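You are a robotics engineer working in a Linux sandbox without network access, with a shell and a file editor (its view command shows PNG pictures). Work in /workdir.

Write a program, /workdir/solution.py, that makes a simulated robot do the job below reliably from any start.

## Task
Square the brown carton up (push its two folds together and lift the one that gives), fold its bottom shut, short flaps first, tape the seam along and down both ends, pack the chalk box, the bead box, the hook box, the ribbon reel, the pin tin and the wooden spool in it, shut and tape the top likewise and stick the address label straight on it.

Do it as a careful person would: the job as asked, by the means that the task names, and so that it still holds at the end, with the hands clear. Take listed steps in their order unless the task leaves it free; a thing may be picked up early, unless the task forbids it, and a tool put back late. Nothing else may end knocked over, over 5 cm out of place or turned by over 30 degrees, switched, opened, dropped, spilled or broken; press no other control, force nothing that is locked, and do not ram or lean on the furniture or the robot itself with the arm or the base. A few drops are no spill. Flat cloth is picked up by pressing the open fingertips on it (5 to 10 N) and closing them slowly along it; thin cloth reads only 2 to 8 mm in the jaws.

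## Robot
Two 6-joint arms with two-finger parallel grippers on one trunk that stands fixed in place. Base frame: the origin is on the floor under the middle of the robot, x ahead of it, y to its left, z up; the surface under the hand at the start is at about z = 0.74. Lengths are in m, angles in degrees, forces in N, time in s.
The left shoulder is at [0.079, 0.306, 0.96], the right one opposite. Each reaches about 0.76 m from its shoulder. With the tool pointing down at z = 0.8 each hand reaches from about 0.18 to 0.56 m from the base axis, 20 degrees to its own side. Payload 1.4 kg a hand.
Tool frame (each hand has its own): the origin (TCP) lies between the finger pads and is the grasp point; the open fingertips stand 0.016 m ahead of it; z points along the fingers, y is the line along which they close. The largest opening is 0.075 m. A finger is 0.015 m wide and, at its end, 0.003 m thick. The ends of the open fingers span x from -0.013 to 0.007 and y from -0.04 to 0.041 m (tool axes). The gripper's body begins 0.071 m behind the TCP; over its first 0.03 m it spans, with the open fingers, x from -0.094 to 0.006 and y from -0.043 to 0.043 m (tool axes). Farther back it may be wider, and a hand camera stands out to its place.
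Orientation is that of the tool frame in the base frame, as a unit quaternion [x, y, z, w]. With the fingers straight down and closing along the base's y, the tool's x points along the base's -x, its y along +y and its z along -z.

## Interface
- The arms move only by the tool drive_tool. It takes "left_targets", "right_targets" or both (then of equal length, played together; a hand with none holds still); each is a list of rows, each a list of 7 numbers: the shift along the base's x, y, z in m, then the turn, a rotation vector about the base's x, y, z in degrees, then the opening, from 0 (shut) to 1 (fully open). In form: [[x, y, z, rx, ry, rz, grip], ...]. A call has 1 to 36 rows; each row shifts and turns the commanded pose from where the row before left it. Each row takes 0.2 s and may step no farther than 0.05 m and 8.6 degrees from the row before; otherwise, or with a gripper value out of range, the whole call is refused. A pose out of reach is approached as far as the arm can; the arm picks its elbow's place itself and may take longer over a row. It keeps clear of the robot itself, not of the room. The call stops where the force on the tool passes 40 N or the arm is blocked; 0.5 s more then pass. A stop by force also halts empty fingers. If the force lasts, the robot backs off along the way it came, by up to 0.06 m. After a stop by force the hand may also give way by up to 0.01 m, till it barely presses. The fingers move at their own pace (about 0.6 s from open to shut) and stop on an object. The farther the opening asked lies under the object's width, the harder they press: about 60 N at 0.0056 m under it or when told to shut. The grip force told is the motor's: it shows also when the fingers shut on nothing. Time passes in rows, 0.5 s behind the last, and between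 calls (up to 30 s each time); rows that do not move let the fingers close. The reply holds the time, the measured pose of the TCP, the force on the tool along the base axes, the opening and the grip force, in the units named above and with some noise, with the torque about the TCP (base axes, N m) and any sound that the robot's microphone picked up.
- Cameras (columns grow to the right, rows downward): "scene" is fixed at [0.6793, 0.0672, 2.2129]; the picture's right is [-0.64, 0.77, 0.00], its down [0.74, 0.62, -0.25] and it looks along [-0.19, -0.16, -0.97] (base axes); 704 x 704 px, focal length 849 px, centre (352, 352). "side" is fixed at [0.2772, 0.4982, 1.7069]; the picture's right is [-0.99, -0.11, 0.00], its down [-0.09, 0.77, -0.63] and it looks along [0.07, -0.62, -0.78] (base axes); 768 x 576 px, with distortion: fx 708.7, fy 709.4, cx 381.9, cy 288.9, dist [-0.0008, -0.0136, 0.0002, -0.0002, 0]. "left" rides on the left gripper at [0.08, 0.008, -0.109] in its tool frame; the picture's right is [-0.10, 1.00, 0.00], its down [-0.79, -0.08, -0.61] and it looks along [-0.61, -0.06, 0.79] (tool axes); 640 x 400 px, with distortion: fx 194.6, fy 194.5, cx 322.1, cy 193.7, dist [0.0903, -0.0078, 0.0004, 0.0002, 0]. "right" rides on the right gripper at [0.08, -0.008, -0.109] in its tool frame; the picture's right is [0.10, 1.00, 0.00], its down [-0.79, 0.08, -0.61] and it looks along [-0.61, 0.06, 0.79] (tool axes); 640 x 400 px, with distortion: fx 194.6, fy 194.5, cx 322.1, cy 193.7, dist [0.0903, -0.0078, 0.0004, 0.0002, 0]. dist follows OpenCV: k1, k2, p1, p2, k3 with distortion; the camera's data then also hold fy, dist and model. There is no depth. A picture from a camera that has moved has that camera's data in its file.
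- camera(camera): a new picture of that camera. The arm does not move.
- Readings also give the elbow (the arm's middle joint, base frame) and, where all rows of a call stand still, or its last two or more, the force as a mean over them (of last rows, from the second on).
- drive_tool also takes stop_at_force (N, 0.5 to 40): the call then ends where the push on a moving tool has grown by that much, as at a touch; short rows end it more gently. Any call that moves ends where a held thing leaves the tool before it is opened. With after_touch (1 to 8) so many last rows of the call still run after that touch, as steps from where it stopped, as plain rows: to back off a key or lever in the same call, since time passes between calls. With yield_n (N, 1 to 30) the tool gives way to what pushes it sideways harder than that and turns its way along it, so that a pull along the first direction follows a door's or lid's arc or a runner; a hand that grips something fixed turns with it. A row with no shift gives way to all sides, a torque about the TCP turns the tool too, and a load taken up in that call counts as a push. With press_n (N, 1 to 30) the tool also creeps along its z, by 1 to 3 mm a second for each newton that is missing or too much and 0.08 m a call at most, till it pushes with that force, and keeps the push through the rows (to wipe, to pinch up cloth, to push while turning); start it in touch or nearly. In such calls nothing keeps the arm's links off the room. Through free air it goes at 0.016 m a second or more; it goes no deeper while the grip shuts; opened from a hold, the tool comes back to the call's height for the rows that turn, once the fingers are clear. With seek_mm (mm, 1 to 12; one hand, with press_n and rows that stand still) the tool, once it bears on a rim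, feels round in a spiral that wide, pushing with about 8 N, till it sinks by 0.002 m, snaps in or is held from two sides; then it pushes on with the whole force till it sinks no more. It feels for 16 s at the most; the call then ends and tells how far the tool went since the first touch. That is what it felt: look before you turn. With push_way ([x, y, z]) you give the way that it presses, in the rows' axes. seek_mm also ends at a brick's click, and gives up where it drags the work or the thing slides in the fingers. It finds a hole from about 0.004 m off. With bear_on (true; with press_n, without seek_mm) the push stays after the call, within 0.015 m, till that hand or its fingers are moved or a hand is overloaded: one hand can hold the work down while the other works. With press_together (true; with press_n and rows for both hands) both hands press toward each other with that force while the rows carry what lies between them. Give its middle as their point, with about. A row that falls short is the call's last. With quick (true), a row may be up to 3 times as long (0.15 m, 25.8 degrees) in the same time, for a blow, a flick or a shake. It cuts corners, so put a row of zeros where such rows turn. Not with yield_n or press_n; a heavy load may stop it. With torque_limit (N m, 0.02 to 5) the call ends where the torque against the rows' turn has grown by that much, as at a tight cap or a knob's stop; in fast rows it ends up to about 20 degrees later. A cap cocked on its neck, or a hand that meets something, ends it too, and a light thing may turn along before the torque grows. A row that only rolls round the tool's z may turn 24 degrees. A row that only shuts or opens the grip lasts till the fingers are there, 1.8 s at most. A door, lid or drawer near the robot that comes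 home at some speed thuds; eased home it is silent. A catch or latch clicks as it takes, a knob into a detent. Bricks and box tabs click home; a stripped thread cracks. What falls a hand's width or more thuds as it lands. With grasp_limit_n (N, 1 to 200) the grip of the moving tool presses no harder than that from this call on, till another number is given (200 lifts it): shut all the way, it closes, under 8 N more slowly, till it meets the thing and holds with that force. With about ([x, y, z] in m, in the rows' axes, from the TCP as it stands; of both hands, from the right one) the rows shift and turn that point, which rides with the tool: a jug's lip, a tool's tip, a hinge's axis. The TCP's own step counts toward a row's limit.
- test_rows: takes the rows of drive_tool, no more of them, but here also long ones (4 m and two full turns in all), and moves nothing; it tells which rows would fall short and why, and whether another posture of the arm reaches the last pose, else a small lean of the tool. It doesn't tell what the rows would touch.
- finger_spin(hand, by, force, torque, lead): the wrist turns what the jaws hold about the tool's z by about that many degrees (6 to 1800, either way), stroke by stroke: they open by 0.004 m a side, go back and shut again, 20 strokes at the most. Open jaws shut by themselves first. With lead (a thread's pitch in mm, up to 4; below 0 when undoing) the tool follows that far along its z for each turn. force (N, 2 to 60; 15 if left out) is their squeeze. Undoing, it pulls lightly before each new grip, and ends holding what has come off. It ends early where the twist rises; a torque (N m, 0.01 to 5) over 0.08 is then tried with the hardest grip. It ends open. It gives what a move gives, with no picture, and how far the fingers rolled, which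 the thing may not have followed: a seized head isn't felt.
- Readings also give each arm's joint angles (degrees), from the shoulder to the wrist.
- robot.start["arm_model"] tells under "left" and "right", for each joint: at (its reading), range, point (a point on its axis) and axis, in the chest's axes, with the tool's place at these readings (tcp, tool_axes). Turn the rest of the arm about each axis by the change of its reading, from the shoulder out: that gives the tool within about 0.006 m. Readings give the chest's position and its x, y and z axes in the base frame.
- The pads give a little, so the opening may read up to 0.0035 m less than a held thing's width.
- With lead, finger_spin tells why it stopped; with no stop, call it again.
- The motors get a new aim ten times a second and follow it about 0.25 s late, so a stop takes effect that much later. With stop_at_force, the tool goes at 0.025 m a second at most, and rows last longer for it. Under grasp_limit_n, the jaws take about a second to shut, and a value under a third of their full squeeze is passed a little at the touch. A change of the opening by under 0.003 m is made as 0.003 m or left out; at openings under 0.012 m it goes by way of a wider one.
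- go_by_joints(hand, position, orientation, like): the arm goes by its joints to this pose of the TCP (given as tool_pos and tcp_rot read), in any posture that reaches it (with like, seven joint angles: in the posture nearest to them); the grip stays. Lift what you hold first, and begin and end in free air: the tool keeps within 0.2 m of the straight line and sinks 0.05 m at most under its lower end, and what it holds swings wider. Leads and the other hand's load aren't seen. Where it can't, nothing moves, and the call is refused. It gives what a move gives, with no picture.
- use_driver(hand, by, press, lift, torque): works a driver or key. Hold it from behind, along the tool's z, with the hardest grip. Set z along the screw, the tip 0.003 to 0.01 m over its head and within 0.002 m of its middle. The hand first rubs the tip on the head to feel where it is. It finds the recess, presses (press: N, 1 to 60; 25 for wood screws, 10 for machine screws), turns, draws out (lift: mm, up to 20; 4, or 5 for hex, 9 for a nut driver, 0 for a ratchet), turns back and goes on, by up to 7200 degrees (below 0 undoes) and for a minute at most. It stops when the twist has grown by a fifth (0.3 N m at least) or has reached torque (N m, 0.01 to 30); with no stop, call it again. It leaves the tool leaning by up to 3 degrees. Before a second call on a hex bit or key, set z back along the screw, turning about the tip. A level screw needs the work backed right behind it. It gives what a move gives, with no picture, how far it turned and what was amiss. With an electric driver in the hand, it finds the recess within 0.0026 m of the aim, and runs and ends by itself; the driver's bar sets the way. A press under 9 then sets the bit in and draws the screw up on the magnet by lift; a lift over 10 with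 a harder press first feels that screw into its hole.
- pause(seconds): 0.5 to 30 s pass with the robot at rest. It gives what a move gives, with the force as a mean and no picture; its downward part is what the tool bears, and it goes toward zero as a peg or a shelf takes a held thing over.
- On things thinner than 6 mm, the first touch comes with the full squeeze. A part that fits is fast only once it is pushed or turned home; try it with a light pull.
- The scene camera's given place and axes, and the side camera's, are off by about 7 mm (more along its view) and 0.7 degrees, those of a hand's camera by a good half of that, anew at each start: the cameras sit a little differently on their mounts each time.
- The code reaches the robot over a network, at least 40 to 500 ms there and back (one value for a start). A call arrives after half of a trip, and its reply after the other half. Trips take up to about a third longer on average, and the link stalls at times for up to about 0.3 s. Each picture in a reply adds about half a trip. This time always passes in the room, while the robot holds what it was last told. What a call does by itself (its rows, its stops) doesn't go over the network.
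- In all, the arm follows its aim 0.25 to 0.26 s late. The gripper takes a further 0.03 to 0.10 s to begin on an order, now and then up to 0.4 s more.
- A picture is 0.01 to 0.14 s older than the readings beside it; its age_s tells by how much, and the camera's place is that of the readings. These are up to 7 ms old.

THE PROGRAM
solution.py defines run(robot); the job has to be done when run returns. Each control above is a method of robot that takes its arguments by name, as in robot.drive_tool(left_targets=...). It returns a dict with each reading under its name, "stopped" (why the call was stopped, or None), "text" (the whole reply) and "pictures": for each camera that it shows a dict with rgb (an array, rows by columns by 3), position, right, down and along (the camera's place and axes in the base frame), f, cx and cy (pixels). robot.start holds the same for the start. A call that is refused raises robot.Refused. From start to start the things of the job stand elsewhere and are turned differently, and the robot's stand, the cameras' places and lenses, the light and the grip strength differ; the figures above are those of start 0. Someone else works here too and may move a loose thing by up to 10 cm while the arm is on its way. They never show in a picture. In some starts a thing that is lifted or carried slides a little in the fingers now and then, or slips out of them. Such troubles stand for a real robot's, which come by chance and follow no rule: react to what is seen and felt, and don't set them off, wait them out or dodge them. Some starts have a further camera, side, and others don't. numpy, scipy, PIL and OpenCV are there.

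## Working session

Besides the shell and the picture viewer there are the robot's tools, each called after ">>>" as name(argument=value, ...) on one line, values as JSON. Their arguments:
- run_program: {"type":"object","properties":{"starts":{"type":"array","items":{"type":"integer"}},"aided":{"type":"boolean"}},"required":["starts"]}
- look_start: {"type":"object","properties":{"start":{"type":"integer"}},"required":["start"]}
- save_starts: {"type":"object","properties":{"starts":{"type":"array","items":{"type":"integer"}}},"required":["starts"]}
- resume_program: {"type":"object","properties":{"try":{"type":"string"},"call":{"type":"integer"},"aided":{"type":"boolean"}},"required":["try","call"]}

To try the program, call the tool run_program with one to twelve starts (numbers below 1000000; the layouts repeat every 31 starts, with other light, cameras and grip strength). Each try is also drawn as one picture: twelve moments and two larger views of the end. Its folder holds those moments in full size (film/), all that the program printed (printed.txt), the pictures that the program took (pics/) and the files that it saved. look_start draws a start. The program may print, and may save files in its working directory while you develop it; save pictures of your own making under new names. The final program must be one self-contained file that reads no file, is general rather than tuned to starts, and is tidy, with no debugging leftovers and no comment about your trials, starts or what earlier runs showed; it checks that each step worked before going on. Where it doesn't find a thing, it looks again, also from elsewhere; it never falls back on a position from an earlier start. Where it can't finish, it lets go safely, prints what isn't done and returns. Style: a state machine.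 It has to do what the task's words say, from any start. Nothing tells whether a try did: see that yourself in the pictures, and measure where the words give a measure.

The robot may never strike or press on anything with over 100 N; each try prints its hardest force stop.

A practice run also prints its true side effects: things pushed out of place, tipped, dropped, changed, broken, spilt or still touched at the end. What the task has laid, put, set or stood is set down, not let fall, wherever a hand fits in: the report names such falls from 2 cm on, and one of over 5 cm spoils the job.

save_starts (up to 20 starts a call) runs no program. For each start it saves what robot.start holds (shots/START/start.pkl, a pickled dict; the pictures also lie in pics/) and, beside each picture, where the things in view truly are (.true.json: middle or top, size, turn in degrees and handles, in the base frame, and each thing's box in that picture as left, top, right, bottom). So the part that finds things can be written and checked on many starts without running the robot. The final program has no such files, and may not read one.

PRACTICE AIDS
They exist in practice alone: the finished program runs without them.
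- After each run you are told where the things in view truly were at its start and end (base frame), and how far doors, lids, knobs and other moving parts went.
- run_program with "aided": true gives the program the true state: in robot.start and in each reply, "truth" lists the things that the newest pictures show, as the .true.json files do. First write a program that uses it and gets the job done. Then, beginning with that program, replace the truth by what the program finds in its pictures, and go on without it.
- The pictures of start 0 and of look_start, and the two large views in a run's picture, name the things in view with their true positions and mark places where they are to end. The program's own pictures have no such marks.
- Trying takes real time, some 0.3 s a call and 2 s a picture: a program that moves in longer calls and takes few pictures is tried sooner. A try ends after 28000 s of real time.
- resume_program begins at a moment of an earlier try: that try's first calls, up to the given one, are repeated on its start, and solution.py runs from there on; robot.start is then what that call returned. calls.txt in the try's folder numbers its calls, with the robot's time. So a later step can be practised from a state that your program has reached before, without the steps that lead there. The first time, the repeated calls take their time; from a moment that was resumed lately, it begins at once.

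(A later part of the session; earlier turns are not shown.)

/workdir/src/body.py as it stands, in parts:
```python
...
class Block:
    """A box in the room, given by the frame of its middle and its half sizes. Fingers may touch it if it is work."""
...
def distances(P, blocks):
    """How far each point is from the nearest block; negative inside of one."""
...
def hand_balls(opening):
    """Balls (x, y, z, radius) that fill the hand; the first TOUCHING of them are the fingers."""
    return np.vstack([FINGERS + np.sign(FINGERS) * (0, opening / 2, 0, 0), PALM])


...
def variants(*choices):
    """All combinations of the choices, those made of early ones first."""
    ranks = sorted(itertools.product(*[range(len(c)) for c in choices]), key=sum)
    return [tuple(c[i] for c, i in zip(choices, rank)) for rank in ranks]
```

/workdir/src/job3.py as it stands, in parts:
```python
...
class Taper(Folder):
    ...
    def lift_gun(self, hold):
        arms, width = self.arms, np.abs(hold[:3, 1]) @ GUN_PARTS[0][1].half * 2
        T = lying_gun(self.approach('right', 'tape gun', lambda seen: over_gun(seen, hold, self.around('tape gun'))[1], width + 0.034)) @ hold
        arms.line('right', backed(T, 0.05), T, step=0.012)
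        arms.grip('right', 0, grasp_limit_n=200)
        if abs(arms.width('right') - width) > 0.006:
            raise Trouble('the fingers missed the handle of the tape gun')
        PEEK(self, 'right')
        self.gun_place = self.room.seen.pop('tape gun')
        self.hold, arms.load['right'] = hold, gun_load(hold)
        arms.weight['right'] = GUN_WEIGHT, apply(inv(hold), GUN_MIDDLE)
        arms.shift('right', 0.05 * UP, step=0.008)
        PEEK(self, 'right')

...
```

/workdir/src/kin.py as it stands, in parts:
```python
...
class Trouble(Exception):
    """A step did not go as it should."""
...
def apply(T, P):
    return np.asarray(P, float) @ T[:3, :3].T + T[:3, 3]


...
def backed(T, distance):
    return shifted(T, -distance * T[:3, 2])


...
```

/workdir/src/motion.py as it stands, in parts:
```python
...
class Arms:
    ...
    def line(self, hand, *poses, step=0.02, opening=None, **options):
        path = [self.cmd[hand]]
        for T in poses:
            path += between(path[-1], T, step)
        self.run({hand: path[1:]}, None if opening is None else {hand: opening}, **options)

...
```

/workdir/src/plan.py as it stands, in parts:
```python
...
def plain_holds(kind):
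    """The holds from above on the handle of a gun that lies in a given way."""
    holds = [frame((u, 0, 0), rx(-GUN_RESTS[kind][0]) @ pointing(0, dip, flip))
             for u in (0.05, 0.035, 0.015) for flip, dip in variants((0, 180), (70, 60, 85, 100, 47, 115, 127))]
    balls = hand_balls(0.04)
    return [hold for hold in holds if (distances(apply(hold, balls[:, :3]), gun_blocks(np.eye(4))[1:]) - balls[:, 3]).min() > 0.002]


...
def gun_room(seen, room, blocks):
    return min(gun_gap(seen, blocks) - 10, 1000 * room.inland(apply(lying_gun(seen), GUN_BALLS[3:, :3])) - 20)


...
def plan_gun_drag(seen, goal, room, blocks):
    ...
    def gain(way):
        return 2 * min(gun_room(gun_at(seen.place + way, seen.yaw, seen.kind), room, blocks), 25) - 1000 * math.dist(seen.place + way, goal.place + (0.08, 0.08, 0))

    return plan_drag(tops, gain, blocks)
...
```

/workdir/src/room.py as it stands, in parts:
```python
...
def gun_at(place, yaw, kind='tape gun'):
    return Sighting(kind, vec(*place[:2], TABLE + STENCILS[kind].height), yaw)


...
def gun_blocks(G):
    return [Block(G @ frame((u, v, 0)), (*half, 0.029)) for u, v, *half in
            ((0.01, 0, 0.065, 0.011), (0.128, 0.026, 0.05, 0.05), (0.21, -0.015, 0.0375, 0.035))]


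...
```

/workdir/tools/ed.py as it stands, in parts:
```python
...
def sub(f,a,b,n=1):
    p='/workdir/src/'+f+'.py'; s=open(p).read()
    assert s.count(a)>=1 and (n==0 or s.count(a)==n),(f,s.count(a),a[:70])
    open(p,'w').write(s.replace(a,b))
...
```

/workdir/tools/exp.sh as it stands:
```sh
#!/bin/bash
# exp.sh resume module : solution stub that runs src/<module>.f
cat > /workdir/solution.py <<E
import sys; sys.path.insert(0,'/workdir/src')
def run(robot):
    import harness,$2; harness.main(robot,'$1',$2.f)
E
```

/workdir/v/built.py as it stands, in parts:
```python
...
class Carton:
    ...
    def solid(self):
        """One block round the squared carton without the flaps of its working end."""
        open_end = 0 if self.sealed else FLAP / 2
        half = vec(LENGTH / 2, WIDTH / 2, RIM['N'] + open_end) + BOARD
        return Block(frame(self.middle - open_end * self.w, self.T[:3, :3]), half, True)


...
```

```bash
cd /workdir; cat src/job1.py src/motion.py
```

```text
from eyes import *


# ---------------------------------------------------------------- keeping track of things

SURE = {'flat carton': 0.35, 'rod block': 0.45, 'sheet': 0.55, 'label': 0.72, 'tape gun': 0.7}


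def loose(place=0.008, yaw=3.0, skew=0.0, short=0.0, long=0.0, tilt=0.0):
    """How far the carton's pose and shape may be from what is thought."""
    return vec(place, place, 0.002 * tilt, tilt, tilt, yaw, skew, short, short, long, long) + 1e-6


def agree(a, b):
    """Whether two sightings are of a thing that lies the same way in the same place."""
    return math.dist(a.place[:2], b.place[:2]) < 0.016 and abs(a.yaw - b.yaw) < 12 and alike(a.kind, b.kind)


def likelihood(seen):
    return seen.score - 0.08 * (seen.kind in LEANING)


class Bench:
    """What the robot knows of the bench and the carton, and how it finds that out."""

    def __init__(self, robot):
        self.arms = Arms(robot)
        self.eyes = Eyes(robot, self.arms)
        self.room = Room()
        self.carton = self.hold = self.gun_place = self.held = self.label = None
        self.slippery, self.bumps, self.fallen, self.packed = [], [], set(), {}

    def around(self, *without):
        """All that a travelling arm has to keep clear of."""
        return self.room.blocks(*without) + (self.carton.blocks() if self.carton else [])

    def park(self, hands=HANDS):
        for hand in sorted(hands, key=lambda h: -self.arms.pose(h)[2, 3]):
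            self.arms.park(hand, self.around())

    def go(self, hand, T, opening=None, blocks=None, **options):
        """Takes a hand to T; the other one, if it is idle and in the way, makes room."""
        goal = arm_balls(hand, reach(hand, T), self.arms.shape(hand))
        if arms_gap(goal, self.arms.balls(other(hand))) < 0.1:
            self.park([other(hand)])
        self.arms.travel(hand, T, self.around() if blocks is None else blocks, opening, **options)

    def go_both(self, poses, opening):
        goals = {h: arm_balls(h, reach(h, poses[h]), hand_balls(opening)) for h in HANDS}
        for hand in sorted(HANDS, key=lambda h: -min(arms_gap(goals[h], self.arms.balls(other(h))), 0.1)):
            self.arms.travel(hand, poses[hand], self.around(), opening)

    def region(self, name):
        """Where a thing is looked for: middle, reach, yaw, its swing, and the places that others take up."""
        room = self.room
        if name == 'flat carton':
            return vec(0.47, -0.22, TABLE), (0.28, 0.35), -88, 48
        if room.bench is None:
            ahead = {'rod block': (0.06, 0.5, 0), 'tape gun': (-0.07, -0.34, 0)}[name]
            return self.carton.middle + ahead, 0.2, 5, 25
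        yaw = azimuth(room.bench[:3, 0])
        if name == 'tape gun' and name in room.seen:
            return room.seen[name].place, 0.36 if name in self.fallen else 0.15, room.seen[name].yaw, 180 if name in self.fallen else 60
        if name in Room.LANDMARKS:
            T = room.bench @ Room.LANDMARKS[name]
            return T[:3, 3], 0.13, azimuth(T[:3, 0]), 25
        if name == 'sheet':
            return apply(room.bench, (0.43, 0.48, 0)), 0.13, yaw, 25
        if name == 'label':
            return apply(room.bench, (0.37, 0.82, 0)), 0.2, yaw - 90, 55
        others = [b for n in room.seen if n not in (name, 'rod block') for b in room.shapes(n)]
        taken = [standing(apply(room.bench, (*p, 0)), yaw, (1, 1, 0.2)) for p in ((-0.5, 0.8), (-0.5, 0), (0.4, 1.45))]
        taken += [Block(b.T, b.half + 0.012) for b in others]
        taken += [Block(shifted(b.T, lift * UP), b.half + 0.008) for b in self.carton.blocks() for lift in (0.015, 0.035)]
        if name in self.fallen:
            return apply(room.bench, (0.3, 0.5, 0)), (0.38, 0.55), 0, 180, vacancy(taken, others + [self.carton.solid()] + self.carton.blocks())
        return apply(room.bench, (0.23, 0.74, 0)), 0.29, 0, 180, vacancy(taken)

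    def views_of(self, target, reach):
        """One view after another of a patch of the table: the scene camera's, then the hands' from several sides."""
        yield self.eyes.look('scene')
        hands = sorted(HANDS, key=lambda h: np.linalg.norm(target - arm_base(h)))
        for i, (x, y) in enumerate(((0, 0), (-0.5, 0), (0.5, 0), (0, -0.5), (0, 0.5))):
            hand = hands[i == 3]
            if self.eyes.watch(hand, target + np.max(reach) * vec(x, y, 0), 0.15, self.around(), 25 * i, distances=(0.3, 0.36, 0.43)):
                yield self.eyes.look(hand)
                yield self.eyes.look('scene')

    def sight(self, view, name, *region, **options):
        """The best match of a thing in a view; one that has fallen may lie in any way."""
        kinds = [kind for kind in FALLEN if kind.startswith(name) and name in self.fallen] or [name]
        kinds += [was.kind for n, was in self.room.seen.items() if n == name and was.kind in LEANING]
        seen = max((search(view, kind, *region, **options) for kind in kinds), key=likelihood)
        yaw, period = self.room.seen.get(name, seen).yaw, min(STENCILS[seen.kind].period, 180 if name in ITEMS else 360)
        return Sighting(seen.kind, seen.place, yaw + wrap(seen.yaw - yaw, period or 1e-6), seen.score)

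    def find(self, name, views=()):
        """Looks for a thing on the table, first in the given views and then in new ones."""
        region = self.region(name)
        patch = (self.room.seen[name].place, 0.3) if name in self.room.seen else region[:2]
        for view in itertools.chain(views, self.views_of(*patch)):
            sighting = self.sight(view, name, *region)
            if name == 'tape gun' and name in self.fallen and (sighting.score < 0.8 or sighting.kind in LEANING):
                sighting = max(sighting, search_leaning(view, *region[:2]), key=likelihood)
            if sighting.score > SURE.get(name, 0.6):
                return sighting
        self.fallen.add(name)
        raise Trouble('the %s was not found' % name)

    def note(self, name, views=()):
        self.room.seen[name] = self.find(name, views)

    def approach(self, hand, name, hover, opening):
        """Takes a hand over a thing and checks that it has not been moved, from there or else from elsewhere."""
        was = self.room.seen[name]
        self.go(hand, hover(was), opening)
        seen = self.sight(self.eyes.look(hand), name, was.place, 0.03, was.yaw, 180 if name in ITEMS else 30)
        unclear = seen.score < 0.8 * SURE.get(name, 0.6)
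        if unclear:
            self.park()
            found = self.find(name)
            seen = seen if seen.score > 0.55 * SURE.get(name, 0.6) and agree(seen, found) else found
        self.room.seen[name] = seen
        if not agree(seen, was):
            raise Trouble('the %s is not where it was seen' % name)
        if unclear:
            self.go(hand, hover(seen), opening)
        return seen

    def review(self):
        """Checks with the scene camera that the loose things in its sight are still in their places."""
        view = self.eyes.look('scene')
        for name in [n for n in ('tape gun', 'label', *ITEMS) if n in self.room.seen]:
            was, eye = self.room.seen[name], view.T[:3, 3]
            P = np.array([vec(*b.T[:2, 3], was.place[2]) + d for b in self.room.shapes(name) for d in 0.025 * SHELL[SHELL[:, 2] == 0][::3]])
            far = np.linalg.norm(P - eye, axis=1, keepdims=True)
            if view.shows(P).all() and first_hits(eye, (P - eye) / far, self.carton.blocks())[0].min() > 8:
                sure = SURE.get(name, 0.6)
                if search(view, was.kind, was.place, 0.004, was.yaw, 0).score < 0.75 * sure:
                    seen = self.sight(view, name, *self.region(name))
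                    TRACE('review', name, seen.score, seen.place - was.place)
                    self.room.seen[name] = seen if seen.score > sure else was

    def true_up(self, scene):
        """Views the flat carton from many poses to learn how the arms and cameras truly lie. Returns the views."""
        arms, C, sightings, views = self.arms, self.carton, [], []
        blocks = [Block(b.T, b.half + 0.025) for b in self.around()] + [standing((0.6, 0), 0, (0.85, 2, 0.1))]
        for hand in HANDS:
            poses = [T for T in vantages(hand, C.middle, (0.29, 0.38)) if spare(hand, ik(hand, T)) > 10
                     and comfort({hand: T}, 0, blocks) > 10 and T[2, 3] > TABLE + 0.14]
            joints = np.array([ik(hand, T) for T in poses]) * vec(2, 2, 2, 1, 1, 0.7)
            picked = [0]
            while len(picked) < 5:
                picked.append(int(np.linalg.norm(joints[:, None] - joints[picked], axis=2).min(axis=1).argmax()))
            for i in sorted(picked[1:], key=lambda k: joints[k, 5]) + [0]:
                arms.travel(hand, poses[i], blocks, 0)
                view = self.eyes.look(hand)
                fit = Fit(C, loose(0, 0), [view])
                views.append(view)
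                if fit.found > 80 and fit.support > 0.5:
                    sightings.append((hand, view.reads[hand], fit.moves[0] @ view.tool @ arms.truing[hand].mount,
                                      fit.P[-6:, -6:] * np.outer(view.spread, view.spread)))
            arms.park(hand, blocks)
        again = Fit(C, loose(0.006, 1.5), [self.eyes.look('scene')])
        if again.support < 0.5 or np.linalg.norm(again.shape.middle - C.middle) > 0.004:
            raise Trouble('the carton moved while it was measured')
        truing, slide, misses = calibrate(sightings, C.middle)
        if min(sum(s[0] == h and m < 60 for s, m in zip(sightings, misses)) for h in HANDS) < 3:
            raise Trouble('the views of the carton do not agree')
        arms.true_up(truing)
        self.carton, self.eyes.doubt = C.but(slide @ C.T), 1.0
        scene.pivot, scene.spread = scene.T[:3, 3], vec(0.007, 0.007, 0.012, 0.7, 0.7, 0.7)
        self.eyes.scene_move = Fit(self.carton, loose(0, 0), [scene]).moves[0] @ self.eyes.scene_move
        return [self.eyes.place(view) for view in [scene] + views]

    def locate(self, spread, watchers=HANDS, cameras=(), guesses=()):
        """Fits the carton to the pictures of the scene camera, of some hands that go to look and of other cameras."""
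        watchers = [h for h in watchers if self.eyes.watch(h, self.carton.middle, 0.16, self.around())]
        views, guesses = [self.eyes.look(camera) for camera in ('scene', *watchers, *cameras)], guesses or [self.carton]
        fits = [Fit(C, spread, views) for C in guesses]
        if max(fit.support for fit in fits) < 0.6:
            fits += [Fit(roughly(views[0], C), np.maximum(2 * spread, loose(0.015, 6)), views) for C in guesses]
        fit = max(fits, key=lambda f: f.support * f.found ** 0.15)
        if fit.support < 0.4:
            raise Trouble('the carton does not look as it should')
        self.carton = fit.shape
        return self.carton
from plan import *


# ---------------------------------------------------------------- moving the arms

PARK = {'left': vec(25, -12, 95, 70, 0, 0), 'right': vec(5, -25, 85, 70, 0, 0)}
NO_LOAD = np.zeros((0, 4))


def between(A, B, step=0.03, turn_step=7.0):
    """Poses on the straight way from A to B, without A."""
    d, a = gap(A, B)
    n = max(1, math.ceil(max(d / step, a / turn_step) - 1e-6))
    return [blend(A, B, (i + 1) / n) for i in range(n)]


def by_joints(hand, qa, qb, step=0.036, turn_step=7.5):
    """Poses on the way from one set of joint angles to another, without the first."""
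    n = max(1, int(np.abs(qb - qa).max() / turn_step))
    while True:
        poses = [fk(hand, qa + (qb - qa) * i / n) for i in range(n + 1)]
        steps = np.array([gap(a, b) for a, b in zip(poses, poses[1:])]).max(axis=0)
        over = max(steps[0] / step, steps[1] / turn_step)
        if over <= 1:
            return poses[1:]
        n = max(n + 1, int(n * over))


def joint_distance(a, b):
    return np.linalg.norm((a - b) * (1, 1, 0.8, 0.5, 0.4, 0.25))


class Route:
    """Finds joint angles on a way between two sets of them. Away from its ends, the room on it is at least the berth."""

    def __init__(self, start, goal, room, berth, rng):
        self.start, self.goal, self.room, self.berth, self.rng = start, goal, room, berth, rng
        self.ends = [(q, min(room(q), berth) - 0.004) for q in (start, goal)]

    def clear(self, *way):
        for a, b in zip(way, way[1:]):
            n = int(joint_distance(a, b) / 2.0) + 1
            for i in sorted(range(1, n + 1), key=lambda k: -(k & -k)):
                q = a + (b - a) * i / n
                if self.room(q) < min([self.berth] + [least + 0.001 * joint_distance(q, end) for end, least in self.ends]):
                    return False
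        return True

    def near(self, q, spread):
        q = q + spread * self.rng.normal(size=6) * vec(12, 10, 14, 16, 18, 25)
        return np.clip(q, Q_LOW + vec(8, 8, 27, 8, 8, 8), Q_HIGH - 8)

    def find(self, vias):
        for way in [[self.start, self.goal]] + [[self.start, via, self.goal] for via in vias]:
            if self.clear(*way):
                return way
        trees = [[[self.start]], [[self.goal]]]
        for k in range(1000):
            tree, opposite = trees[k % 2], trees[1 - k % 2]
            branch = tree[self.rng.integers(len(tree)) if k > 60 else 0]
            q = self.near(branch[-1] + vec(0, -9, -3, 0, 0, 0), self.rng.uniform(0.3, 1.6))
            if self.clear(branch[-1], q):
                tree.append(branch + [q])
                for rest in sorted(opposite, key=lambda way: joint_distance(q, way[-1]))[:2]:
                    if self.clear(q, rest[-1]):
                        return self.tightened((tree[-1] + rest[::-1])[::-1 if k % 2 else 1])
        return None

    def tightened(self, way):
        """The way with its corners left out or drawn in as far as it stays clear."""
        for k in range(600):
            if len(way) == 2:
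                break
            i = 1 + k % (len(way) - 2)
            a, corner, b = way[i - 1:i + 2]
            q = self.near(corner + self.rng.random(6) ** 3 * (a + self.rng.random() * (b - a) - corner), 0.2)
            if k % 100 < 10 and self.clear(a, b):
                del way[i]
            elif sum(joint_distance(end, corner) - joint_distance(end, q) for end in (a, b)) > 1 and self.clear(a, q, b):
                way[i] = q
        return way


class Arms:
    """Drives the two arms. Poses are true ones unless they are called read; cmd is what a hand was last told."""

    def __init__(self, robot):
        self.robot = robot
        self.last = robot.pause(seconds=0.5)
        self.sent = {h: self.read(h) for h in HANDS}
        self.opening = {h: min(OPEN, self.width(h)) for h in HANDS}
        self.load = dict.fromkeys(HANDS, NO_LOAD)
        self.weight = dict.fromkeys(HANDS, (0.0, TIP))
        self.sounds = []
        self.rng = np.random.default_rng(1)
        self.true_up({h: Truing(h) for h in HANDS})

    def true_up(self, truing):
        self.truing = truing
        BASES.update({h: truing[h].base @ READ_BASES[h] for h in HANDS})
        OFFSETS.update({h: truing[h].offsets for h in HANDS})
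        self.cmd = {h: truing[h].true(self.sent[h]) for h in HANDS}

    def read(self, hand):
        return frame(self.last[hand + '_tool_pos'], Rot.from_quat(self.last[hand + '_tcp_rot']).as_matrix())

    def bearing(self, hand, T):
        weight, point = self.weight[hand]
        return [(weight * UP, apply(T, point))]

    def pose(self, hand, pushes=()):
        T = self.truing[hand].true(self.read(hand))
        return loaded(hand, T, [*pushes, *self.bearing(hand, T)], -GIVE_UNREAD)

    def aim(self, hand, T):
        return self.truing[hand].read(loaded(hand, T, self.bearing(hand, T)))

    def tip(self, hand, pushes=()):
        return apply(self.pose(hand, pushes), TIP)

    def width(self, hand):
        return self.last[hand + '_grip_width']

    def force(self, hand):
        return np.array(self.last[hand + '_force'], float)

    def joints(self, hand):
        return reach(hand, self.pose(hand))

    def shape(self, hand):
        return np.vstack([hand_balls(max(self.opening[hand], self.width(hand))), self.load[hand]])

    def balls(self, hand):
        return arm_balls(hand, self.joints(hand), self.shape(hand))

    def halted(self, hands):
        """Notes that a stop has made the hands' commands what they read."""
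        self.sent.update({h: self.read(h) for h in hands})
        self.cmd.update({h: self.pose(h) for h in hands})

    def play(self, paths, openings=None, **options):
        """Runs through the poses of one or both hands. Returns why it stopped early, or None."""
        self.opening.update(openings or {})
        aims = [{h: self.sent[h] for h in paths}]
        for i in range(max(len(p) for p in paths.values())):
            was, goal = aims[-1], {h: self.aim(h, p[min(i, len(p) - 1)]) for h, p in paths.items()}
            n = int(np.max([vec(*gap(was[h], goal[h])) / (0.049, 8.5) for h in paths])) + 1
            aims += [{h: blend(was[h], goal[h], (k + 1) / n) for h in paths} for k in range(n)]
        for i in range(0, len(aims) - 1, 36):
            part = aims[i:i + 37]
            rows = {h + '_targets': [[*map(float, (b[h] - a[h])[:3, 3]), *map(float, rotvec(b[h][:3, :3] @ a[h][:3, :3].T)),
                                      float(np.clip(self.opening[h] / OPEN, 0, 1))] for a, b in zip(part, part[1:])]
                    for h in paths}
            self.last = self.robot.drive_tool(**rows, **options)
            lines = self.last['text'].split('\n')
            self.sounds += [s.strip() for line in lines if line.startswith('heard:') for s in line[6:].split(',')]
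            stop = self.last['stopped'] or next((line for line in lines if 'out of reach' in line), None)
            if stop:
                self.halted([h for h in HANDS if h in paths or h + ' hand' in stop])
                return stop
            self.sent.update(part[-1])
        self.cmd.update({h: p[-1] for h, p in paths.items()})
        return None

    def run(self, paths, openings=None, **options):
        stop = self.play(paths, openings, **options)
        if stop:
            raise Trouble(stop)

    def line(self, hand, *poses, step=0.02, opening=None, **options):
        path = [self.cmd[hand]]
        for T in poses:
            path += between(path[-1], T, step)
        self.run({hand: path[1:]}, None if opening is None else {hand: opening}, **options)

    def both(self, *pairs, step=0.02):
        """Moves the two hands together through pairs of poses."""
        paths = {h: [self.cmd[h]] for h in HANDS}
        for pair in pairs:
            n = max(len(between(paths[h][-1], pair[h], step)) for h in HANDS)
            for h in HANDS:
                paths[h] += [blend(paths[h][-1], pair[h], (i + 1) / n) for i in range(n)]
        self.run({h: p[1:] for h, p in paths.items()})

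    def shift(self, hand, d, **options):
        self.line(hand, shifted(self.cmd[hand], d), **options)

    def grip(self, hand, opening, **options):
        self.run({hand: [self.cmd[hand]]}, {hand: opening}, **options)

    def settle(self, hand, T, within=0.0015):
        """Makes up for the friction of the joints till the fingertips are where T has them."""
        for _ in range(2):
            miss = apply(T, TIP) - self.tip(hand)
            if np.abs(miss).max() > within:
                self.shift(hand, 0.7 * miss, step=0.004)

    def lag(self, hand):
        """How far the fingertips stand above where they were told to go."""
        return (self.tip(hand) - apply(self.cmd[hand], TIP))[2]

    def feel(self, hand, step, trail):
        """Lowers a hand step by step till it lags more than it does in free air. Returns the height of what it touches."""
        for _ in range(16):
            self.shift(hand, step)
            beyond = self.lag(hand) - trail
            TRACE('feel', hand, self.tip(hand)[2], beyond, self.force(hand))
            if beyond > 0.0032:
                return self.tip(hand)[2] + 0.2 * beyond
        raise Trouble('the %s hand found nothing to touch' % hand)

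    def travel(self, hand, T, blocks, opening=None, step=0.036, via=None):
        """Takes a hand to T through free air, by way of another pose if that helps."""
        if opening is not None:
            self.opening[hand] = opening
        shape, beside, vias = self.shape(hand), self.balls(other(hand)), [] if via is None else [ik(hand, via)]

        def room(q):
            balls = arm_balls(hand, q, shape)
            return min(room_gap(balls, blocks), self_gap(hand, balls), arms_gap(balls, beside) - 0.015, wrist_radius(q) - 0.07)

        routes = (Route(self.joints(hand), reach(hand, T), room, berth, self.rng) for berth in (0.035, 0.015))
        way = next(filter(None, (route.find([q for q in vias if spare(hand, q) > 0]) for route in routes)), None)
        if not way:
            raise Trouble('no clear way for the %s arm' % hand)
        self.run({hand: [P for a, b in zip(way, way[1:]) for P in by_joints(hand, a, b, step, 7.5 * step / 0.036)]})

    def park(self, hand, blocks):
        if np.abs(self.joints(hand) - PARK[hand]).max() > 6:
            self.travel(hand, fk(hand, PARK[hand]), blocks)
            if gap(self.pose(hand), self.cmd[hand])[0] > 0.012:
                TRACE('astray', hand, gap(self.pose(hand), self.cmd[hand]))
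                self.halted([hand])

    def withdraw(self, hand, blocks):
        """Takes a hand out of tight quarters, by short straight moves that gain the most room."""
        shape, beside = self.shape(hand), self.balls(other(hand))

        def crowding(T):
            q = ik(hand, T)
            if spare(hand, q) < -2:
                return math.inf
            balls = arm_balls(hand, q, shape)
            gaps = np.minimum(distances(balls[:, :3], blocks), balls[:, 2] - TABLE) - balls[:, 3]
            return (np.maximum(0.02 - np.append(gaps, [self_gap(hand, balls) - 0.01, arms_gap(balls, beside) - 0.02] * 3), 0) ** 2).sum()

        for _ in range(7):
            T = self.pose(hand)
            if crowding(T) < 1e-4:
                break
            ways = [UP, -T[:3, 2]] + [heading(az, dip) for az in range(0, 360, 45) for dip in (0, -45)]
            way = min(ways, key=lambda d: sum(crowding(shifted(T, s * d)) for s in (0.01, 0.02, 0.03, 0.04)) * (1 - 0.15 * d[2]))
            self.play({hand: between(T, shifted(T, 0.03 * way), 0.01)})
```

```bash
cd /workdir; cat tools/ed.py | head -30; cat > v/e1.py <<'EOF'
import sys; sys.path.insert(0,'tools')
from ed import *
sub('plan','''             for u in (0.05, 0.035, 0.015) for flip, dip in variants((0, 180), (70, 60, 85, 100, 47, 115, 127))]
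    balls = hand_balls(0.04)
    return [hold for hold in holds if (distances(apply(hold, balls[:, :3]), gun_blocks(np.eye(4))[1:]) - balls[:, 3]).min() > 0.002]
''','''             for u in (0.05, 0.035, 0.015, -0.005) for flip, dip in variants((0, 180), (70, 60, 85, 100, 47, 115, 127))]
    balls = np.vstack([hand_balls(0.04) - (0, 0, back, 0) for back in (0, 0.015, 0.03, 0.045)])
    head = gun_blocks(np.eye(4))[1:] + [Block(T, solid.half + 0.005) for T, solid in GUN_PARTS[4:]]
    return [hold for hold in holds if (distances(apply(hold, balls[:, :3]), head) - balls[:, 3]).min() > 0.002]
''')
sub('plan','''        return 2 * min(gun_room(gun_at(seen.place + way, seen.yaw, seen.kind), room, blocks), 25) - 1000 * math.dist(seen.place + way, goal.place + (0.08, 0.08, 0))
''','''        free = min(gun_room(gun_at(seen.place + way, seen.yaw, seen.kind), room, blocks), 25)
        return 2 * free - 1000 * math.dist(seen.place + way, goal.place + (0.08, 0.08, 0)) - 1500 * max(way @ G[:3, 2], 0)
''')
sub('job3','''        arms.line('right', backed(T, 0.05), T, step=0.012)
        arms.grip''','''        arms.line('right', backed(T, 0.05), T, step=0.012)
        if arms.lag('right') > 0.01:
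            raise Trouble('the fingers do not get down beside the handle of the tape gun')
        arms.grip''')
EOF
cd src; python3 -c "
from plan import *
for k in GUN_RESTS: print(k,[(round(h[0,3],3), round(math.degrees(math.acos(h[0,2])))) for h in plain_holds(k)])"; cd ..; python3 v/e1.py; cd src; python3 -c "
from plan import *
for k in GUN_RESTS: print(k,[(round(h[0,3],3), round(math.degrees(math.acos(h[0,2])))) for h in plain_holds(k)])" | sed 's/np.float64//g'; cat ../tools/dr.sh; cat ../v/dry.py
```

```text
"""usage: from ed import sub"""
def sub(f,a,b,n=1):
    p='/workdir/src/'+f+'.py'; s=open(p).read()
    assert s.count(a)>=1 and (n==0 or s.count(a)==n),(f,s.count(a),a[:70])
    open(p,'w').write(s.replace(a,b))
def span(f,a,z,b):
    """replace from a up to (not including) z; z=None: to the end"""
    p='/workdir/src/'+f+'.py'; s=open(p).read(); assert s.count(a)==1,(f,s.count(a),a)
    i=s.index(a); j=len(s) if z is None else s.index(z,i+len(a))
    open(p,'w').write(s[:i]+b+s[j:])
tape gun [(np.float64(0.05), 70), (np.float64(0.05), 60), (np.float64(0.05), 70), (np.float64(0.05), 85), (np.float64(0.05), 60), (np.float64(0.05), 85), (np.float64(0.05), 47), (np.float64(0.05), 100), (np.float64(0.05), 47), (np.float64(0.05), 115), (np.float64(0.035), 70), (np.float64(0.035), 60), (np.float64(0.035), 70), (np.float64(0.035), 85), (np.float64(0.035), 60), (np.float64(0.035), 100), (np.float64(0.035), 85), (np.float64(0.035), 47), (np.float64(0.035), 100), (np.float64(0.035), 47), (np.float64(0.035), 115), (np.float64(0.015), 70), (np.float64(0.015), 60), (np.float64(0.015), 70), (np.float64(0.015), 85), (np.float64(0.015), 60), (np.float64(0.015), 100), (np.float64(0.015), 85), (np.float64(0.015), 47), (np.float64(0.015), 100), (np.float64(0.015), 47), (np.float64(0.015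), 115)]
tape gun on its roll [(np.float64(0.05), 70), (np.float64(0.05), 60), (np.float64(0.05), 70), (np.float64(0.05), 85), (np.float64(0.05), 60), (np.float64(0.05), 85), (np.float64(0.05), 47), (np.float64(0.05), 100), (np.float64(0.05), 47), (np.float64(0.035), 70), (np.float64(0.035), 60), (np.float64(0.035), 70), (np.float64(0.035), 85), (np.float64(0.035), 60), (np.float64(0.035), 100), (np.float64(0.035), 85), (np.float64(0.035), 47), (np.float64(0.035), 100), (np.float64(0.035), 47), (np.float64(0.015), 70), (np.float64(0.015), 60), (np.float64(0.015), 70), (np.float64(0.015), 85), (np.float64(0.015), 60), (np.float64(0.015), 100), (np.float64(0.015), 85), (np.float64(0.015), 47), (np.float64(0.015), 100), (np.float64(0.015), 47), (np.float64(0.015), 115)]
tape gun on its roller [(np.float64(0.05), 60), (np.float64(0.05), 70), (np.float64(0.05), 60), (np.float64(0.05), 85), (np.float64(0.05), 47), (np.float64(0.05), 100), (np.float64(0.05), 47), (np.float64(0.035), 60), (np.float64(0.035), 70), (np.float64(0.035), 60), (np.float64(0.035), 85), (np.float64(0.035), 47), (np.float64(0.035), 100), (np.float64(0.035), 47), (np.float64(0.015), 70), (np.float64(0.015), 60), (np.float64(0.015), 70), (np.float64(0.015), 60), (np.float64(0.015), 85), (np.float64(0.015), 47), (np.float64(0.015), 100), (np.float64(0.015), 47)]
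tape gun upside down [(np.float64(0.05), 70), (np.float64(0.05), 60), (np.float64(0.05), 70), (np.float64(0.05), 85), (np.float64(0.05), 60), (np.float64(0.05), 85), (np.float64(0.05), 47), (np.float64(0.05), 100), (np.float64(0.05), 47), (np.float64(0.05), 115), (np.float64(0.035), 70), (np.float64(0.035), 60), (np.float64(0.035), 70), (np.float64(0.035), 85), (np.float64(0.035), 60), (np.float64(0.035), 100), (np.float64(0.035), 85), (np.float64(0.035), 47), (np.float64(0.035), 100), (np.float64(0.035), 47), (np.float64(0.035), 115), (np.float64(0.015), 70), (np.float64(0.015), 60), (np.float64(0.015), 70), (np.float64(0.015), 85), (np.float64(0.015), 60), (np.float64(0.015), 100), (np.float64(0.015), 85), (np.float64(0.015), 47), (np.float64(0.015), 100), (np.float64(0.015), 47), (np.float64(0.015), 115)]
tape gun [((0.05), 70), ((0.05), 60), ((0.05), 70), ((0.05), 85), ((0.05), 60), ((0.05), 85), ((0.05), 47), ((0.05), 100), ((0.05), 47), ((0.05), 115), ((0.035), 70), ((0.035), 60), ((0.035), 70), ((0.035), 85), ((0.035), 60), ((0.035), 100), ((0.035), 85), ((0.035), 47), ((0.035), 100), ((0.035), 47), ((0.035), 115), ((0.015), 70), ((0.015), 60), ((0.015), 70), ((0.015), 85), ((0.015), 60), ((0.015), 100), ((0.015), 85), ((0.015), 47), ((0.015), 100), ((0.015), 47), ((0.015), 115), ((-0.005), 70), ((-0.005), 60), ((-0.005), 70), ((-0.005), 85), ((-0.005), 60), ((-0.005), 100), ((-0.005), 85), ((-0.005), 47), ((-0.005), 100), ((-0.005), 47), ((-0.005), 115)]
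tape gun on its roll [((0.035), 70), ((0.035), 60), ((0.035), 70), ((0.035), 85), ((0.035), 60), ((0.035), 85), ((0.035), 47), ((0.035), 100), ((0.035), 47), ((0.015), 70), ((0.015), 60), ((0.015), 70), ((0.015), 85), ((0.015), 60), ((0.015), 85), ((0.015), 47), ((0.015), 100), ((0.015), 47), ((0.015), 115), ((-0.005), 70), ((-0.005), 60), ((-0.005), 70), ((-0.005), 85), ((-0.005), 60), ((-0.005), 100), ((-0.005), 85), ((-0.005), 47), ((-0.005), 100), ((-0.005), 47), ((-0.005), 115)]
tape gun on its roller [((0.035), 60), ((0.035), 70), ((0.035), 60), ((0.035), 85), ((0.035), 47), ((0.035), 100), ((0.035), 47), ((0.015), 70), ((0.015), 60), ((0.015), 70), ((0.015), 60), ((0.015), 85), ((0.015), 47), ((0.015), 100), ((0.015), 47), ((-0.005), 70), ((-0.005), 60), ((-0.005), 70), ((-0.005), 60), ((-0.005), 85), ((-0.005), 47), ((-0.005), 100), ((-0.005), 47)]
tape gun upside down [((0.05), 70), ((0.05), 60), ((0.05), 47), ((0.05), 47), ((0.035), 70), ((0.035), 60), ((0.035), 70), ((0.035), 60), ((0.035), 85), ((0.035), 47), ((0.035), 100), ((0.035), 47), ((0.015), 70), ((0.015), 60), ((0.015), 70), ((0.015), 85), ((0.015), 60), ((0.015), 85), ((0.015), 47), ((0.015), 100), ((0.015), 47), ((0.015), 115), ((-0.005), 70), ((-0.005), 60), ((-0.005), 70), ((-0.005), 85), ((-0.005), 60), ((-0.005), 100), ((-0.005), 85), ((-0.005), 47), ((-0.005), 100), ((-0.005), 47), ((-0.005), 115)]
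#!/bin/bash
# dr.sh seed layouts... : dry runs, prints only those with remarks
export OMP_NUM_THREADS=1 OPENBLAS_NUM_THREADS=1; s=$1; shift; L=(${@:-$(seq 0 30)}); A=(); B=()
for i in ${!L[@]}; do if ((i%2)); then A+=(${L[i]}); else B+=(${L[i]}); fi; done
python3 /workdir/v/dry.py $s ${A[@]} > /tmp/d0.txt 2>&1 & python3 /workdir/v/dry.py $s ${B[@]} > /tmp/d1.txt 2>&1; wait
cat /tmp/d0.txt /tmp/d1.txt | grep -v "lifts[0-9]*  | Done" | sed 's/there is no room to/NR/g; s/required:[0-9]*<req:[0-9]*<//g; s/Trouble in //g' | cut -c1-330
"""kinematic dry run: dry.py [-v] seed layouts..."""
import sys,time,builtins,traceback; sys.path[:0]=['/workdir/src','/workdir/v']
import kin; V='-v' in sys.argv; A=[a for a in sys.argv[1:] if a!='-v']
NOTES=[]
def TR(*a):
    if V: print('   ',*[np.round(x,3) if isinstance(x,(float,np.ndarray)) else x for x in a])
kin.TRACE=TR
from job import *
import job as J,job2,job3,job4,job5,job1
from rooms import room,flat
class Bot:
    class Refused(Exception): pass
    def __init__(s): s.T={h:chain(READ_BASES[h],vec(18*SIDE[h],7,103,70,0,0))[-1] for h in HANDS}; s.w=dict.fromkeys(HANDS,.075); s.obj=dict.fromkeys(HANDS,0); s.t=0
    def pause(s,**k):
        r=dict(stopped=None,text='')
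        for h in HANDS: r.update({h+'_tool_pos':s.T[h][:3,3],h+'_tcp_rot':Rot.from_matrix(s.T[h][:3,:3]).as_quat(),h+'_grip_width':s.w[h],h+'_force':[0,0,0]})
        return r
    def drive_tool(s,**k):
        for h in HANDS:
            for r in k.get(h+'_targets',[]):
                s.T[h]=frame(s.T[h][:3,3]+r[:3],spin(r[3:6])@s.T[h][:3,:3]); s.t+=.2
                if r[6]>0: s.obj[h]=0
                s.w[h]=max(r[6]*OPEN,s.obj[h])
        s.t+=.8; return s.pause()
class Dry(Job):
    def survey(s):
        s.arms.true_up({h:Truing(h,s.rng.normal(size=23)*(seed>0)) for h in HANDS}); s.room=room(s.lay); s.carton=flat(s.lay); s.gun_home=s.room.seen['tape gun']; s.eyes.scene_eye=vec(.68,.07,2.2)
        s.arms.feel=lambda h,step,trail:(s.arms.shift(h,3*step),s.arms.tip(h)[2]+(0.004 if step[:2].any() else -0.002))[1]
        g=s.arms.grip
        def grip(h,o,**k):
            if o==0: s.arms.robot.obj[h]=s.wide
            g(h,o,**k)
        s.arms.grip=grip; s.park(); return s.clear_bench
    def locate(s,spread,watchers=HANDS,cameras=(),guesses=()):
        for h in watchers: s.eyes.watch(h,s.carton.middle,.16,s.around()) or NOTES.append('nowatch')
        if len(guesses)==2 and guesses[1].f[2]<-0.08 and abs(guesses[1].w[2])>.5: s.carton=guesses[1]
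        elif watchers: d=np.zeros(11); d[[0,1,5]]=s.rng.normal(size=3)*(.004,.004,1.2)*(seed>0); s.carton=s.carton.nudged(d)
        if s.carton.flaps['N']==88: s.carton=s.carton.but(**SHUT)
        return s.carton
    def review(s): pass
    def note(s,*a): pass
    def approach(s,h,n,hover,o): s.go(h,hover(s.room.seen[n]),o); s.wide=0.021 if 'gun' in n else s.wide; return s.room.seen[n]
    def pinch(s,h,f): s.wide=.0035; Job.pinch(s,h,f)
    def lift_item(s,n,take): s.wide=girth(s.room.seen[n].kind,take[1]); s.lifts+=1; Job.lift_item(s,n,take)
    def strips(s): return [5]
    def peel(s): s.wide=0; Job.peel(s)
    def views_of_label(s,p): yield type('V',(),dict(camera=''))
    def find_label(s): return label_place(s.carton)
job5.search_hanging=lambda v,L:(1,np.eye(4))
rq=job2.required
def req(plan,what):
    if plan[0]<4 and what!='take an item': NOTES.append('%s %.0f'%(what,plan[0]))
    return rq(plan,what)
for m in (J,job2,job3,job4,job5): m.required=req
builtins.PEEK=lambda *a:None
builtins.BLAME=lambda: print('     at','<'.join('%s:%d'%(f.name,f.lineno) for f in traceback.extract_tb(sys.exc_info()[2])[:1:-1]))
def CP(j,st):
    t=time.process_time(); 
    if t-j.t>12: NOTES.append('cpu %s %.0f'%(j.st,t-j.t))
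    j.t,j.st=t,st.__name__; V and print('==',st.__name__)
builtins.CHECKPOINT=CP
J.TRIES=4
def make(l):
    j=Dry(Bot()); j.lay=l; j.rng=np.random.default_rng(seed*100+l); j.lifts=0; j.t=time.process_time(); return j
seed=int(A[0]) if A else 0
if __name__=='__main__':
  for l in map(int,A[1:]):
    t=time.process_time(); NOTES.clear(); j=make(l); out=[]; real=builtins.print
    if not V: builtins.print=lambda *a:out.append(' '.join(map(str,a)))
    try: j.run(j.survey)
    except Exception: out.append(''.join(traceback.format_exc().splitlines(True)[-5:]))
    builtins.print=real
    print(l,'t%.0f cpu%.0f lifts%d'%(j.arms.robot.t,time.process_time()-t,j.lifts),'; '.join(dict.fromkeys(NOTES)),'|',' '.join(o.strip()[:20 if o.startswith('Not') else 500] for o in dict.fromkeys(out)),flush=True)
```

```bash
cd /workdir; cat > v/e1.py <<'EOF'
import sys; sys.path.insert(0,'tools')
from ed import *
sub('plan','solid.half + 0.005) for T','solid.half + (0.013, 0.005, 0.003)) for T')
EOF
python3 v/e1.py; cat src/job2.py; tools/exp.sh 101_start31/254 x_drop
```

```text
from job1 import *


# ---------------------------------------------------------------- handling the carton

CLAMP_FORCE = 6.0


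def required(plan, what):
    margin, option = plan
    if margin < 0.5:
        raise Trouble('there is no room to ' + what)
    return option


class Folder(Bench):
    """The moves that shift, open, turn and fold the carton."""

    def touch(self, hand, T, level=TABLE):
        """Feels for a level under a pose. Returns by how much it seems to lie too high, and the hand's lag in free air."""
        self.arms.line(hand, shifted(T, (level + 0.01 - apply(T, TIP)[2]) * UP), step=0.012)
        self.arms.shift(hand, -0.002 * UP)
        trail = self.arms.lag(hand)
        error = self.arms.feel(hand, -0.002 * UP, trail) - level
        TRACE('table', hand, error, trail)
        if abs(error) > 0.011:
            raise Trouble('something is in the way of the fingers')
        return error, trail

    def clamped(self, points, plans, force, down=0.0):
        """The commands under which the two fingertips push toward each other at the points."""
        way = force * unit(points['right'] - points['left'])
        return {h: loaded(h, clamping(points, h, plans[h]), [(SIDE[h] * way - down * UP, points[h])]) for h in HANDS}

    def slide_flat(self, goal):
        arms, C = self.arms, self.carton
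        plans, depth = required(plan_slide(C, goal, self.room.blocks()), 'slide the carton')
        errors = dict.fromkeys(HANDS, 0.0)

        def points(C, out, up):
            return {h: vec(*p[:2], TABLE + errors[h] + up) for h, p in folds(C, depth, out).items()}

        self.go_both(self.clamped(points(C, 0.011, 0.06), plans, 0), 0)
        C = self.unmoved(loose(0.004, 1))
        for h in HANDS:
            errors[h], _ = self.touch(h, clamping(points(C, 0.011, 0), h, plans[h]))
            arms.shift(h, 0.004 * UP)
        arms.both(*[self.clamped(points(C, out, 0.0005), plans, *push) for out, push in ((0.011, [0]), (0.002, [0]), (0.002, (2.5, 1.5)))], step=0.004)
        way = [C.but(blend(C.T, goal.T, s)) for s in (0.25, 0.5, 0.75, 1)]
        arms.both(*[self.clamped(points(c, 0.002, 0.0005), plans, 2.5, 1.5) for c in way], step=0.007)
        self.carton = goal
        arms.both(*[self.clamped(points(goal, 0.011, up), plans, 0) for up in (0.003, 0.07)], step=0.01)

    def unmoved(self, spread):
        """Checks with all cameras that the carton is still where the hands have come for it."""
        was = self.carton
        d, a = gap(was.T, self.locate(spread, (), HANDS).T)
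        if d > 0.012 or a > 5:
            raise Trouble('the carton has been moved')
        return self.carton

    def pin_lower_layer(self, pin):
        """Sets the left fingertips on the strip of the lower layer that shows under the upper one; returns their pose."""
        arms, height = self.arms, 0.0022
        error, trail = self.touch('left', shifted(pin_pose(self.carton, *pin), 0.018 * self.carton.w))
        for beyond in (0.003, 0.004, 0.005, 0.003, 0.006):
            C = self.carton
            before = shifted(pin_pose(C, *pin), 0.011 * C.w + (error + height) * UP)
            arms.line('left', shifted(before, 0.007 * C.w + 0.003 * UP), before, step=0.003)
            arms.settle('left', before, 0.0008)
            arms.shift('left', -(0.011 + beyond) * C.w, step=0.003)
            rise = arms.feel('left', -0.002 * UP - 0.0005 * C.w, trail) - TABLE - error
            TRACE('rise', rise)
            if 0.5 * BOARD < rise < 1.35 * BOARD:
                return arms.pose('left')
            height += math.copysign(0.0012, BOARD - rise)
            arms.shift('left', 0.009 * UP)
            self.locate(loose(0.004, 1.5), (), HANDS)
        raise Trouble('the finger missed the lower layer')

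    def open_up(self):
        arms = self.arms
        pin, lifter = required(plan_squaring(self.carton, self.room.blocks()), 'square the carton')
        self.go_both({'left': shifted(pin_pose(self.carton, *pin), 0.018 * self.carton.w + 0.05 * UP),
                      'right': shifted(fold_pose(self.carton, *lifter, 0), 0.018 * self.carton.e + 0.05 * UP)}, 0)
        C = self.unmoved(loose(0.004, 1))
        low = (self.touch('right', shifted(fold_pose(C, *lifter, 0), 0.018 * C.e))[0] - 0.0065) * UP
        arms.line('right', shifted(fold_pose(C, *lifter, 2), low + 0.018 * C.e))
        T = self.pin_lower_layer(pin)
        arms.line('left', loaded('left', T, [(-15 * UP, apply(T, TIP))]), step=0.004)
        C = self.locate(loose(0.004, 1.5), (), HANDS)

        def swing(angles, step):
            arms.line('right', *[shifted(fold_pose(C, *lifter, a), low - 0.009 * C.e * ramp(-a, -90, -30)) for a in angles], step=step)

        swing(range(2, 43, 8), 0.004)
        self.carton = C.but(skew=42)
        if abs(self.locate(loose(0.004, 1.5, 8), (), HANDS).skew - 42) > 15:
            raise Trouble('the fold did not give')
        C = self.carton
        swing([*range(48, 135, 8), 134, *range(126, 69, -8)], 0.012)
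        self.carton = C.but(skew=84)
        arms.shift('right', 0.03 * C.e + 0.03 * UP)
        arms.line('left', T, shifted(T, 0.025 * C.w + 0.012 * UP), step=0.008)

    def pinch(self, hand, force):
        self.arms.grip(hand, 0, grasp_limit_n=force)
        if not 0.0008 < self.arms.width(hand) < 0.008:
            raise Trouble('the fingers missed the flap')

    def let_go(self, hand, opening=0.03, back=0.045):
        self.arms.grip(hand, opening)
        self.arms.line(hand, backed(self.arms.cmd[hand], back))

    def raise_up(self, goal):
        """Takes the carton by its far flap and stands it at the goal, squared."""
        arms, C = self.arms, self.carton
        goal = before_shearing(goal)
        option = required(plan_raising(C, goal, self.room.blocks()), 'stand the carton up')
        TRACE('raise', option)
        self.go('right', backed(raising(C, goal, *option)[0][1], 0.04), 0.036)
        steps = raising(self.unmoved(loose(0.004, 1.5, 2, 1, 2)), goal, *option)
        path = [T for _, T in steps]
        arms.line('right', *path[:2], step=0.01)
        arms.line('right', path[2], step=0.01, opening=0.022)
        self.pinch('right', 30)
        arms.line('right', *path[3:], step=0.012)
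        leaning = steps[-1][0]
        self.carton = leaning.but(skew=90 if C.sealed else 78)
        self.carton = self.carton.but(shifted(leaning.T, leaning.hinge('F')[0] - self.carton.hinge('F')[0]))
        for _ in range(0 if C.sealed else 4):
            C = self.locate(loose(0.008, 3, 8, 1, 3, 2), ['left'], ['right'])
            if abs(C.skew - 90) < 2:
                break
            shear = -(WIDTH * C.g @ C.e + math.copysign(0.002, C.g @ C.e)) * heading(C.yaw)
            T = on_far_flap(leaning, 74, option[1])
            leaning = leaning.but(shifted(leaning.T, shear))
            arms.line('right', shifted(T, -0.008 * C.f), shifted(T, shear - 0.008 * C.f), on_far_flap(leaning, 79, option[1]), step=0.008)
            self.carton = C.but(skew=90)
        arms.line('right', set_down(leaning, option[1]), step=0.005, opening=0.0125 * C.sealed)
        self.carton = upright(self.carton.middle + 0.015 * leaning.f, self.carton.yaw, C.sealed, **C.flaps)
        self.let_go('right', back=0.036)

    def clamp_ends(self, place, plans):
        """Takes the standing carton between two fingertips. Returns the commands for holding it elsewhere."""
        def at(C, lift, force=CLAMP_FORCE, out=0.0):
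            return self.clamped(ends(C, place, out, lift), plans, force)

        self.go_both(at(self.carton, 0, 0, 0.02), 0)
        C = self.unmoved(loose(0.004, 1.5, 1))
        self.arms.both(at(C, 0, 0), at(C, 0), step=0.005)
        return at

    def carry(self, goal):
        """Shifts the carton to the goal when its upper end is shut."""
        plans = required(plan_carry(self.carton, goal, self.room.blocks()), 'shift the carton')
        TRACE('carry', plans)
        at, C = self.clamp_ends(HANDLE, plans), self.carton
        self.arms.both(*[at(C.but(blend(C.T, goal.T, s)), 0.004) for s in (0, 0.25, 0.5, 0.75, 1)], step=0.006)
        C = self.carton = C.but(goal.T)
        self.arms.both(at(C, 0), at(C, 0, 0), at(C, 0.01, 0, 0.02), step=0.008)

    def swing_over(self):
        """Lifts the carton by two points off its middle, so that it swings onto its side, and lays it down."""
        plans = required(plan_swing(self.carton, self.room.blocks(), self.slippery), 'turn the carton over')
        TRACE('swing', plans)
        at, C = self.clamp_ends(PIVOT, plans), self.carton
        self.arms.both(at(C, 0.028), step=0.005)
        leaning = C.but(about(near_foot(C) + (WIDTH + 2 * BOARD) * C.f, turn(C.e, -12)) @ C.T)
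        if self.locate(loose(0.004, 1.5, tilt=2), (), HANDS, [C, leaning]).f[2] > -0.08:
            self.slippery += plans.values()
            self.arms.both(at(C, 0.028, 0, 0.02), step=0.008)
            raise Trouble('the fingertips slide on the carton')
        nearer = C.but(shifted(C.T, -0.045 * C.f))
        self.carton = turned_over(C)
        self.arms.both(at(C, SWING_HEIGHT), at(C, 0.06), at(nearer, 0.043), step=0.005)
        PEEK(self)
        self.arms.both(at(nearer, 0.043, 0), at(nearer, 0.05, 0, 0.025), step=0.008)

    def bend(self, k, angle, goal=None):
        """Pinches a flap, draws the carton by it to the goal, if any, and bends it on its crease.

        The hand bears down on an empty carton, which would else tip over rather than bend."""
        arms, C = self.arms, self.carton
        hold = required(plan_bend(C, k, angle, self.room.blocks(), goal), 'bend a flap')
        hand = hold[0]
        TRACE('bend', k, hold)
        self.go(hand, backed(bent(C, k, flap_hold(C, k, *hold), C.flaps[k]), 0.045), 0.035)
        C = self.unmoved(loose(0.004, 1.5, 1.5, 3, 3))
        arms.line(hand, bent(C, k, flap_hold(C, k, *hold), C.flaps[k]), step=0.012)
        self.pinch(hand, 40 if k in 'LR' else 60)
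        lift = 0.005 if k in 'LR' else 0.002
        arms.shift(hand, lift * UP)
        C = C.but(goal.T) if goal else C
        foot = C.hinge(k)[0] + WIDTH * C.hinge(k)[1] - SIDE[hand] * 0.06 * C.e

        def arc(a, b, lift, force=0.0):
            poses = [shifted(bent(C, k, flap_hold(C, k, *hold), x), lift * UP) for x in np.linspace(a, b, int(abs(b - a) / 6) + 2)]
            return [loaded(hand, T, [(-force * UP, foot)]) for T in poses]

        trial = min(angle, C.flaps[k] + 24)
        arms.line(hand, *arc(C.flaps[k], trial, lift), step=0.008)
        TRACE('trial', twist(arms.pose(hand) @ inv(arms.cmd[hand]), arms.cmd[hand][:3, 3]), arms.force(hand))
        if arms.pose(hand)[2, 3] - arms.cmd[hand][2, 3] > 0.016:
            arms.line(hand, *arc(trial, C.flaps[k], 0), step=0.008)
            self.carton = C
            raise Trouble('a flap jams')
        arms.line(hand, *arc(trial, angle, lift, 3.5 * (angle > 60 and not C.sealed)), step=0.008)
        PEEK(self)
        arms.line(hand, *arc(angle, 0.53 * angle, 0), step=0.008)
        self.carton = C.but(**{k: 0.48 * angle})
        self.let_go(hand, 0.028)

    def press_short_flaps(self):
        """Presses both short flaps down into the carton, each against the other."""
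        arms, C = self.arms, self.carton
        plans = required(plan_press(C, self.room.blocks()), 'press the short flaps')
        TRACE('press', plans)

        def poses(angles, force, up=0.0):
            spots = {h: pressing(C, h, plans[h], a) for h, a in zip(HANDS, angles)}
            return {h: loaded(h, shifted(T, up * UP), [(force * push, point)]) for h, (T, point, push) in spots.items()}

        self.go_both(poses([C.flaps[k] - 22 for k in 'LR'], 0), 0)
        C = self.unmoved(loose(0.004, 1.5, 1.5, 4, 2))
        start = vec(C.flaps['L'], C.flaps['R'])
        arms.both(poses(start - 5, 0), *[poses(a, 3.5) for a in np.linspace(start + 5, (PRESS, PRESS), 14)], step=0.007)
        arms.both(*[poses((a, a), 3.5) for a in (112, 96, 80)], poses((65, 65), 0), poses((55, 55), 0, 0.06), step=0.012)
        self.carton = C.but(L=69, R=69)

    def squeeze(self, k):
        """Overbends a short flap that is nearly down by squeezing it toward its wall."""
        arms = self.arms
        option = required(plan_squeeze(self.carton, k, self.room.blocks()), 'crease a short flap')
        hand = option[0]
        TRACE('squeeze', k, option)
        self.go(hand, astride(self.carton, k, option, 0.05, -0.05), 0.07)
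        C = self.unmoved(loose(0.004, 1.5, 1.5, 4, 2))
        above = astride(C, k, option, 0.05, -0.036)
        arms.line(hand, above, grasp_limit_n=45)
        arms.settle(hand, above)
        arms.shift(hand, -0.046 * UP, step=0.008)
        miss = arms.tip(hand) - apply(astride(C, k, option, 0.05, 0.01), TIP)
        TRACE('down', miss @ C.T[:3, :3], arms.force(hand))
        if miss[2] > 0.007 or np.linalg.norm(miss) > 0.014:
            arms.line(hand, above, step=0.01)
            raise Trouble('the fingers do not get astride the wall')
        arms.line(hand, astride(C, k, option, 0.052, DEPTH), step=0.008, opening=0.062)
        for opening in (0.046, 0.034, 0.022, 0.013):
            arms.play({hand: [astride(C, k, option, opening, DEPTH)] * 2}, {hand: opening})
        PEEK(self, hand)
        arms.line(hand, astride(C, k, option, 0.048, 0.02), step=0.012, opening=0.06)
        arms.line(hand, astride(C, k, option, 0.048, -0.05), step=0.01)
        self.carton = C.but(**{k: 91})
```

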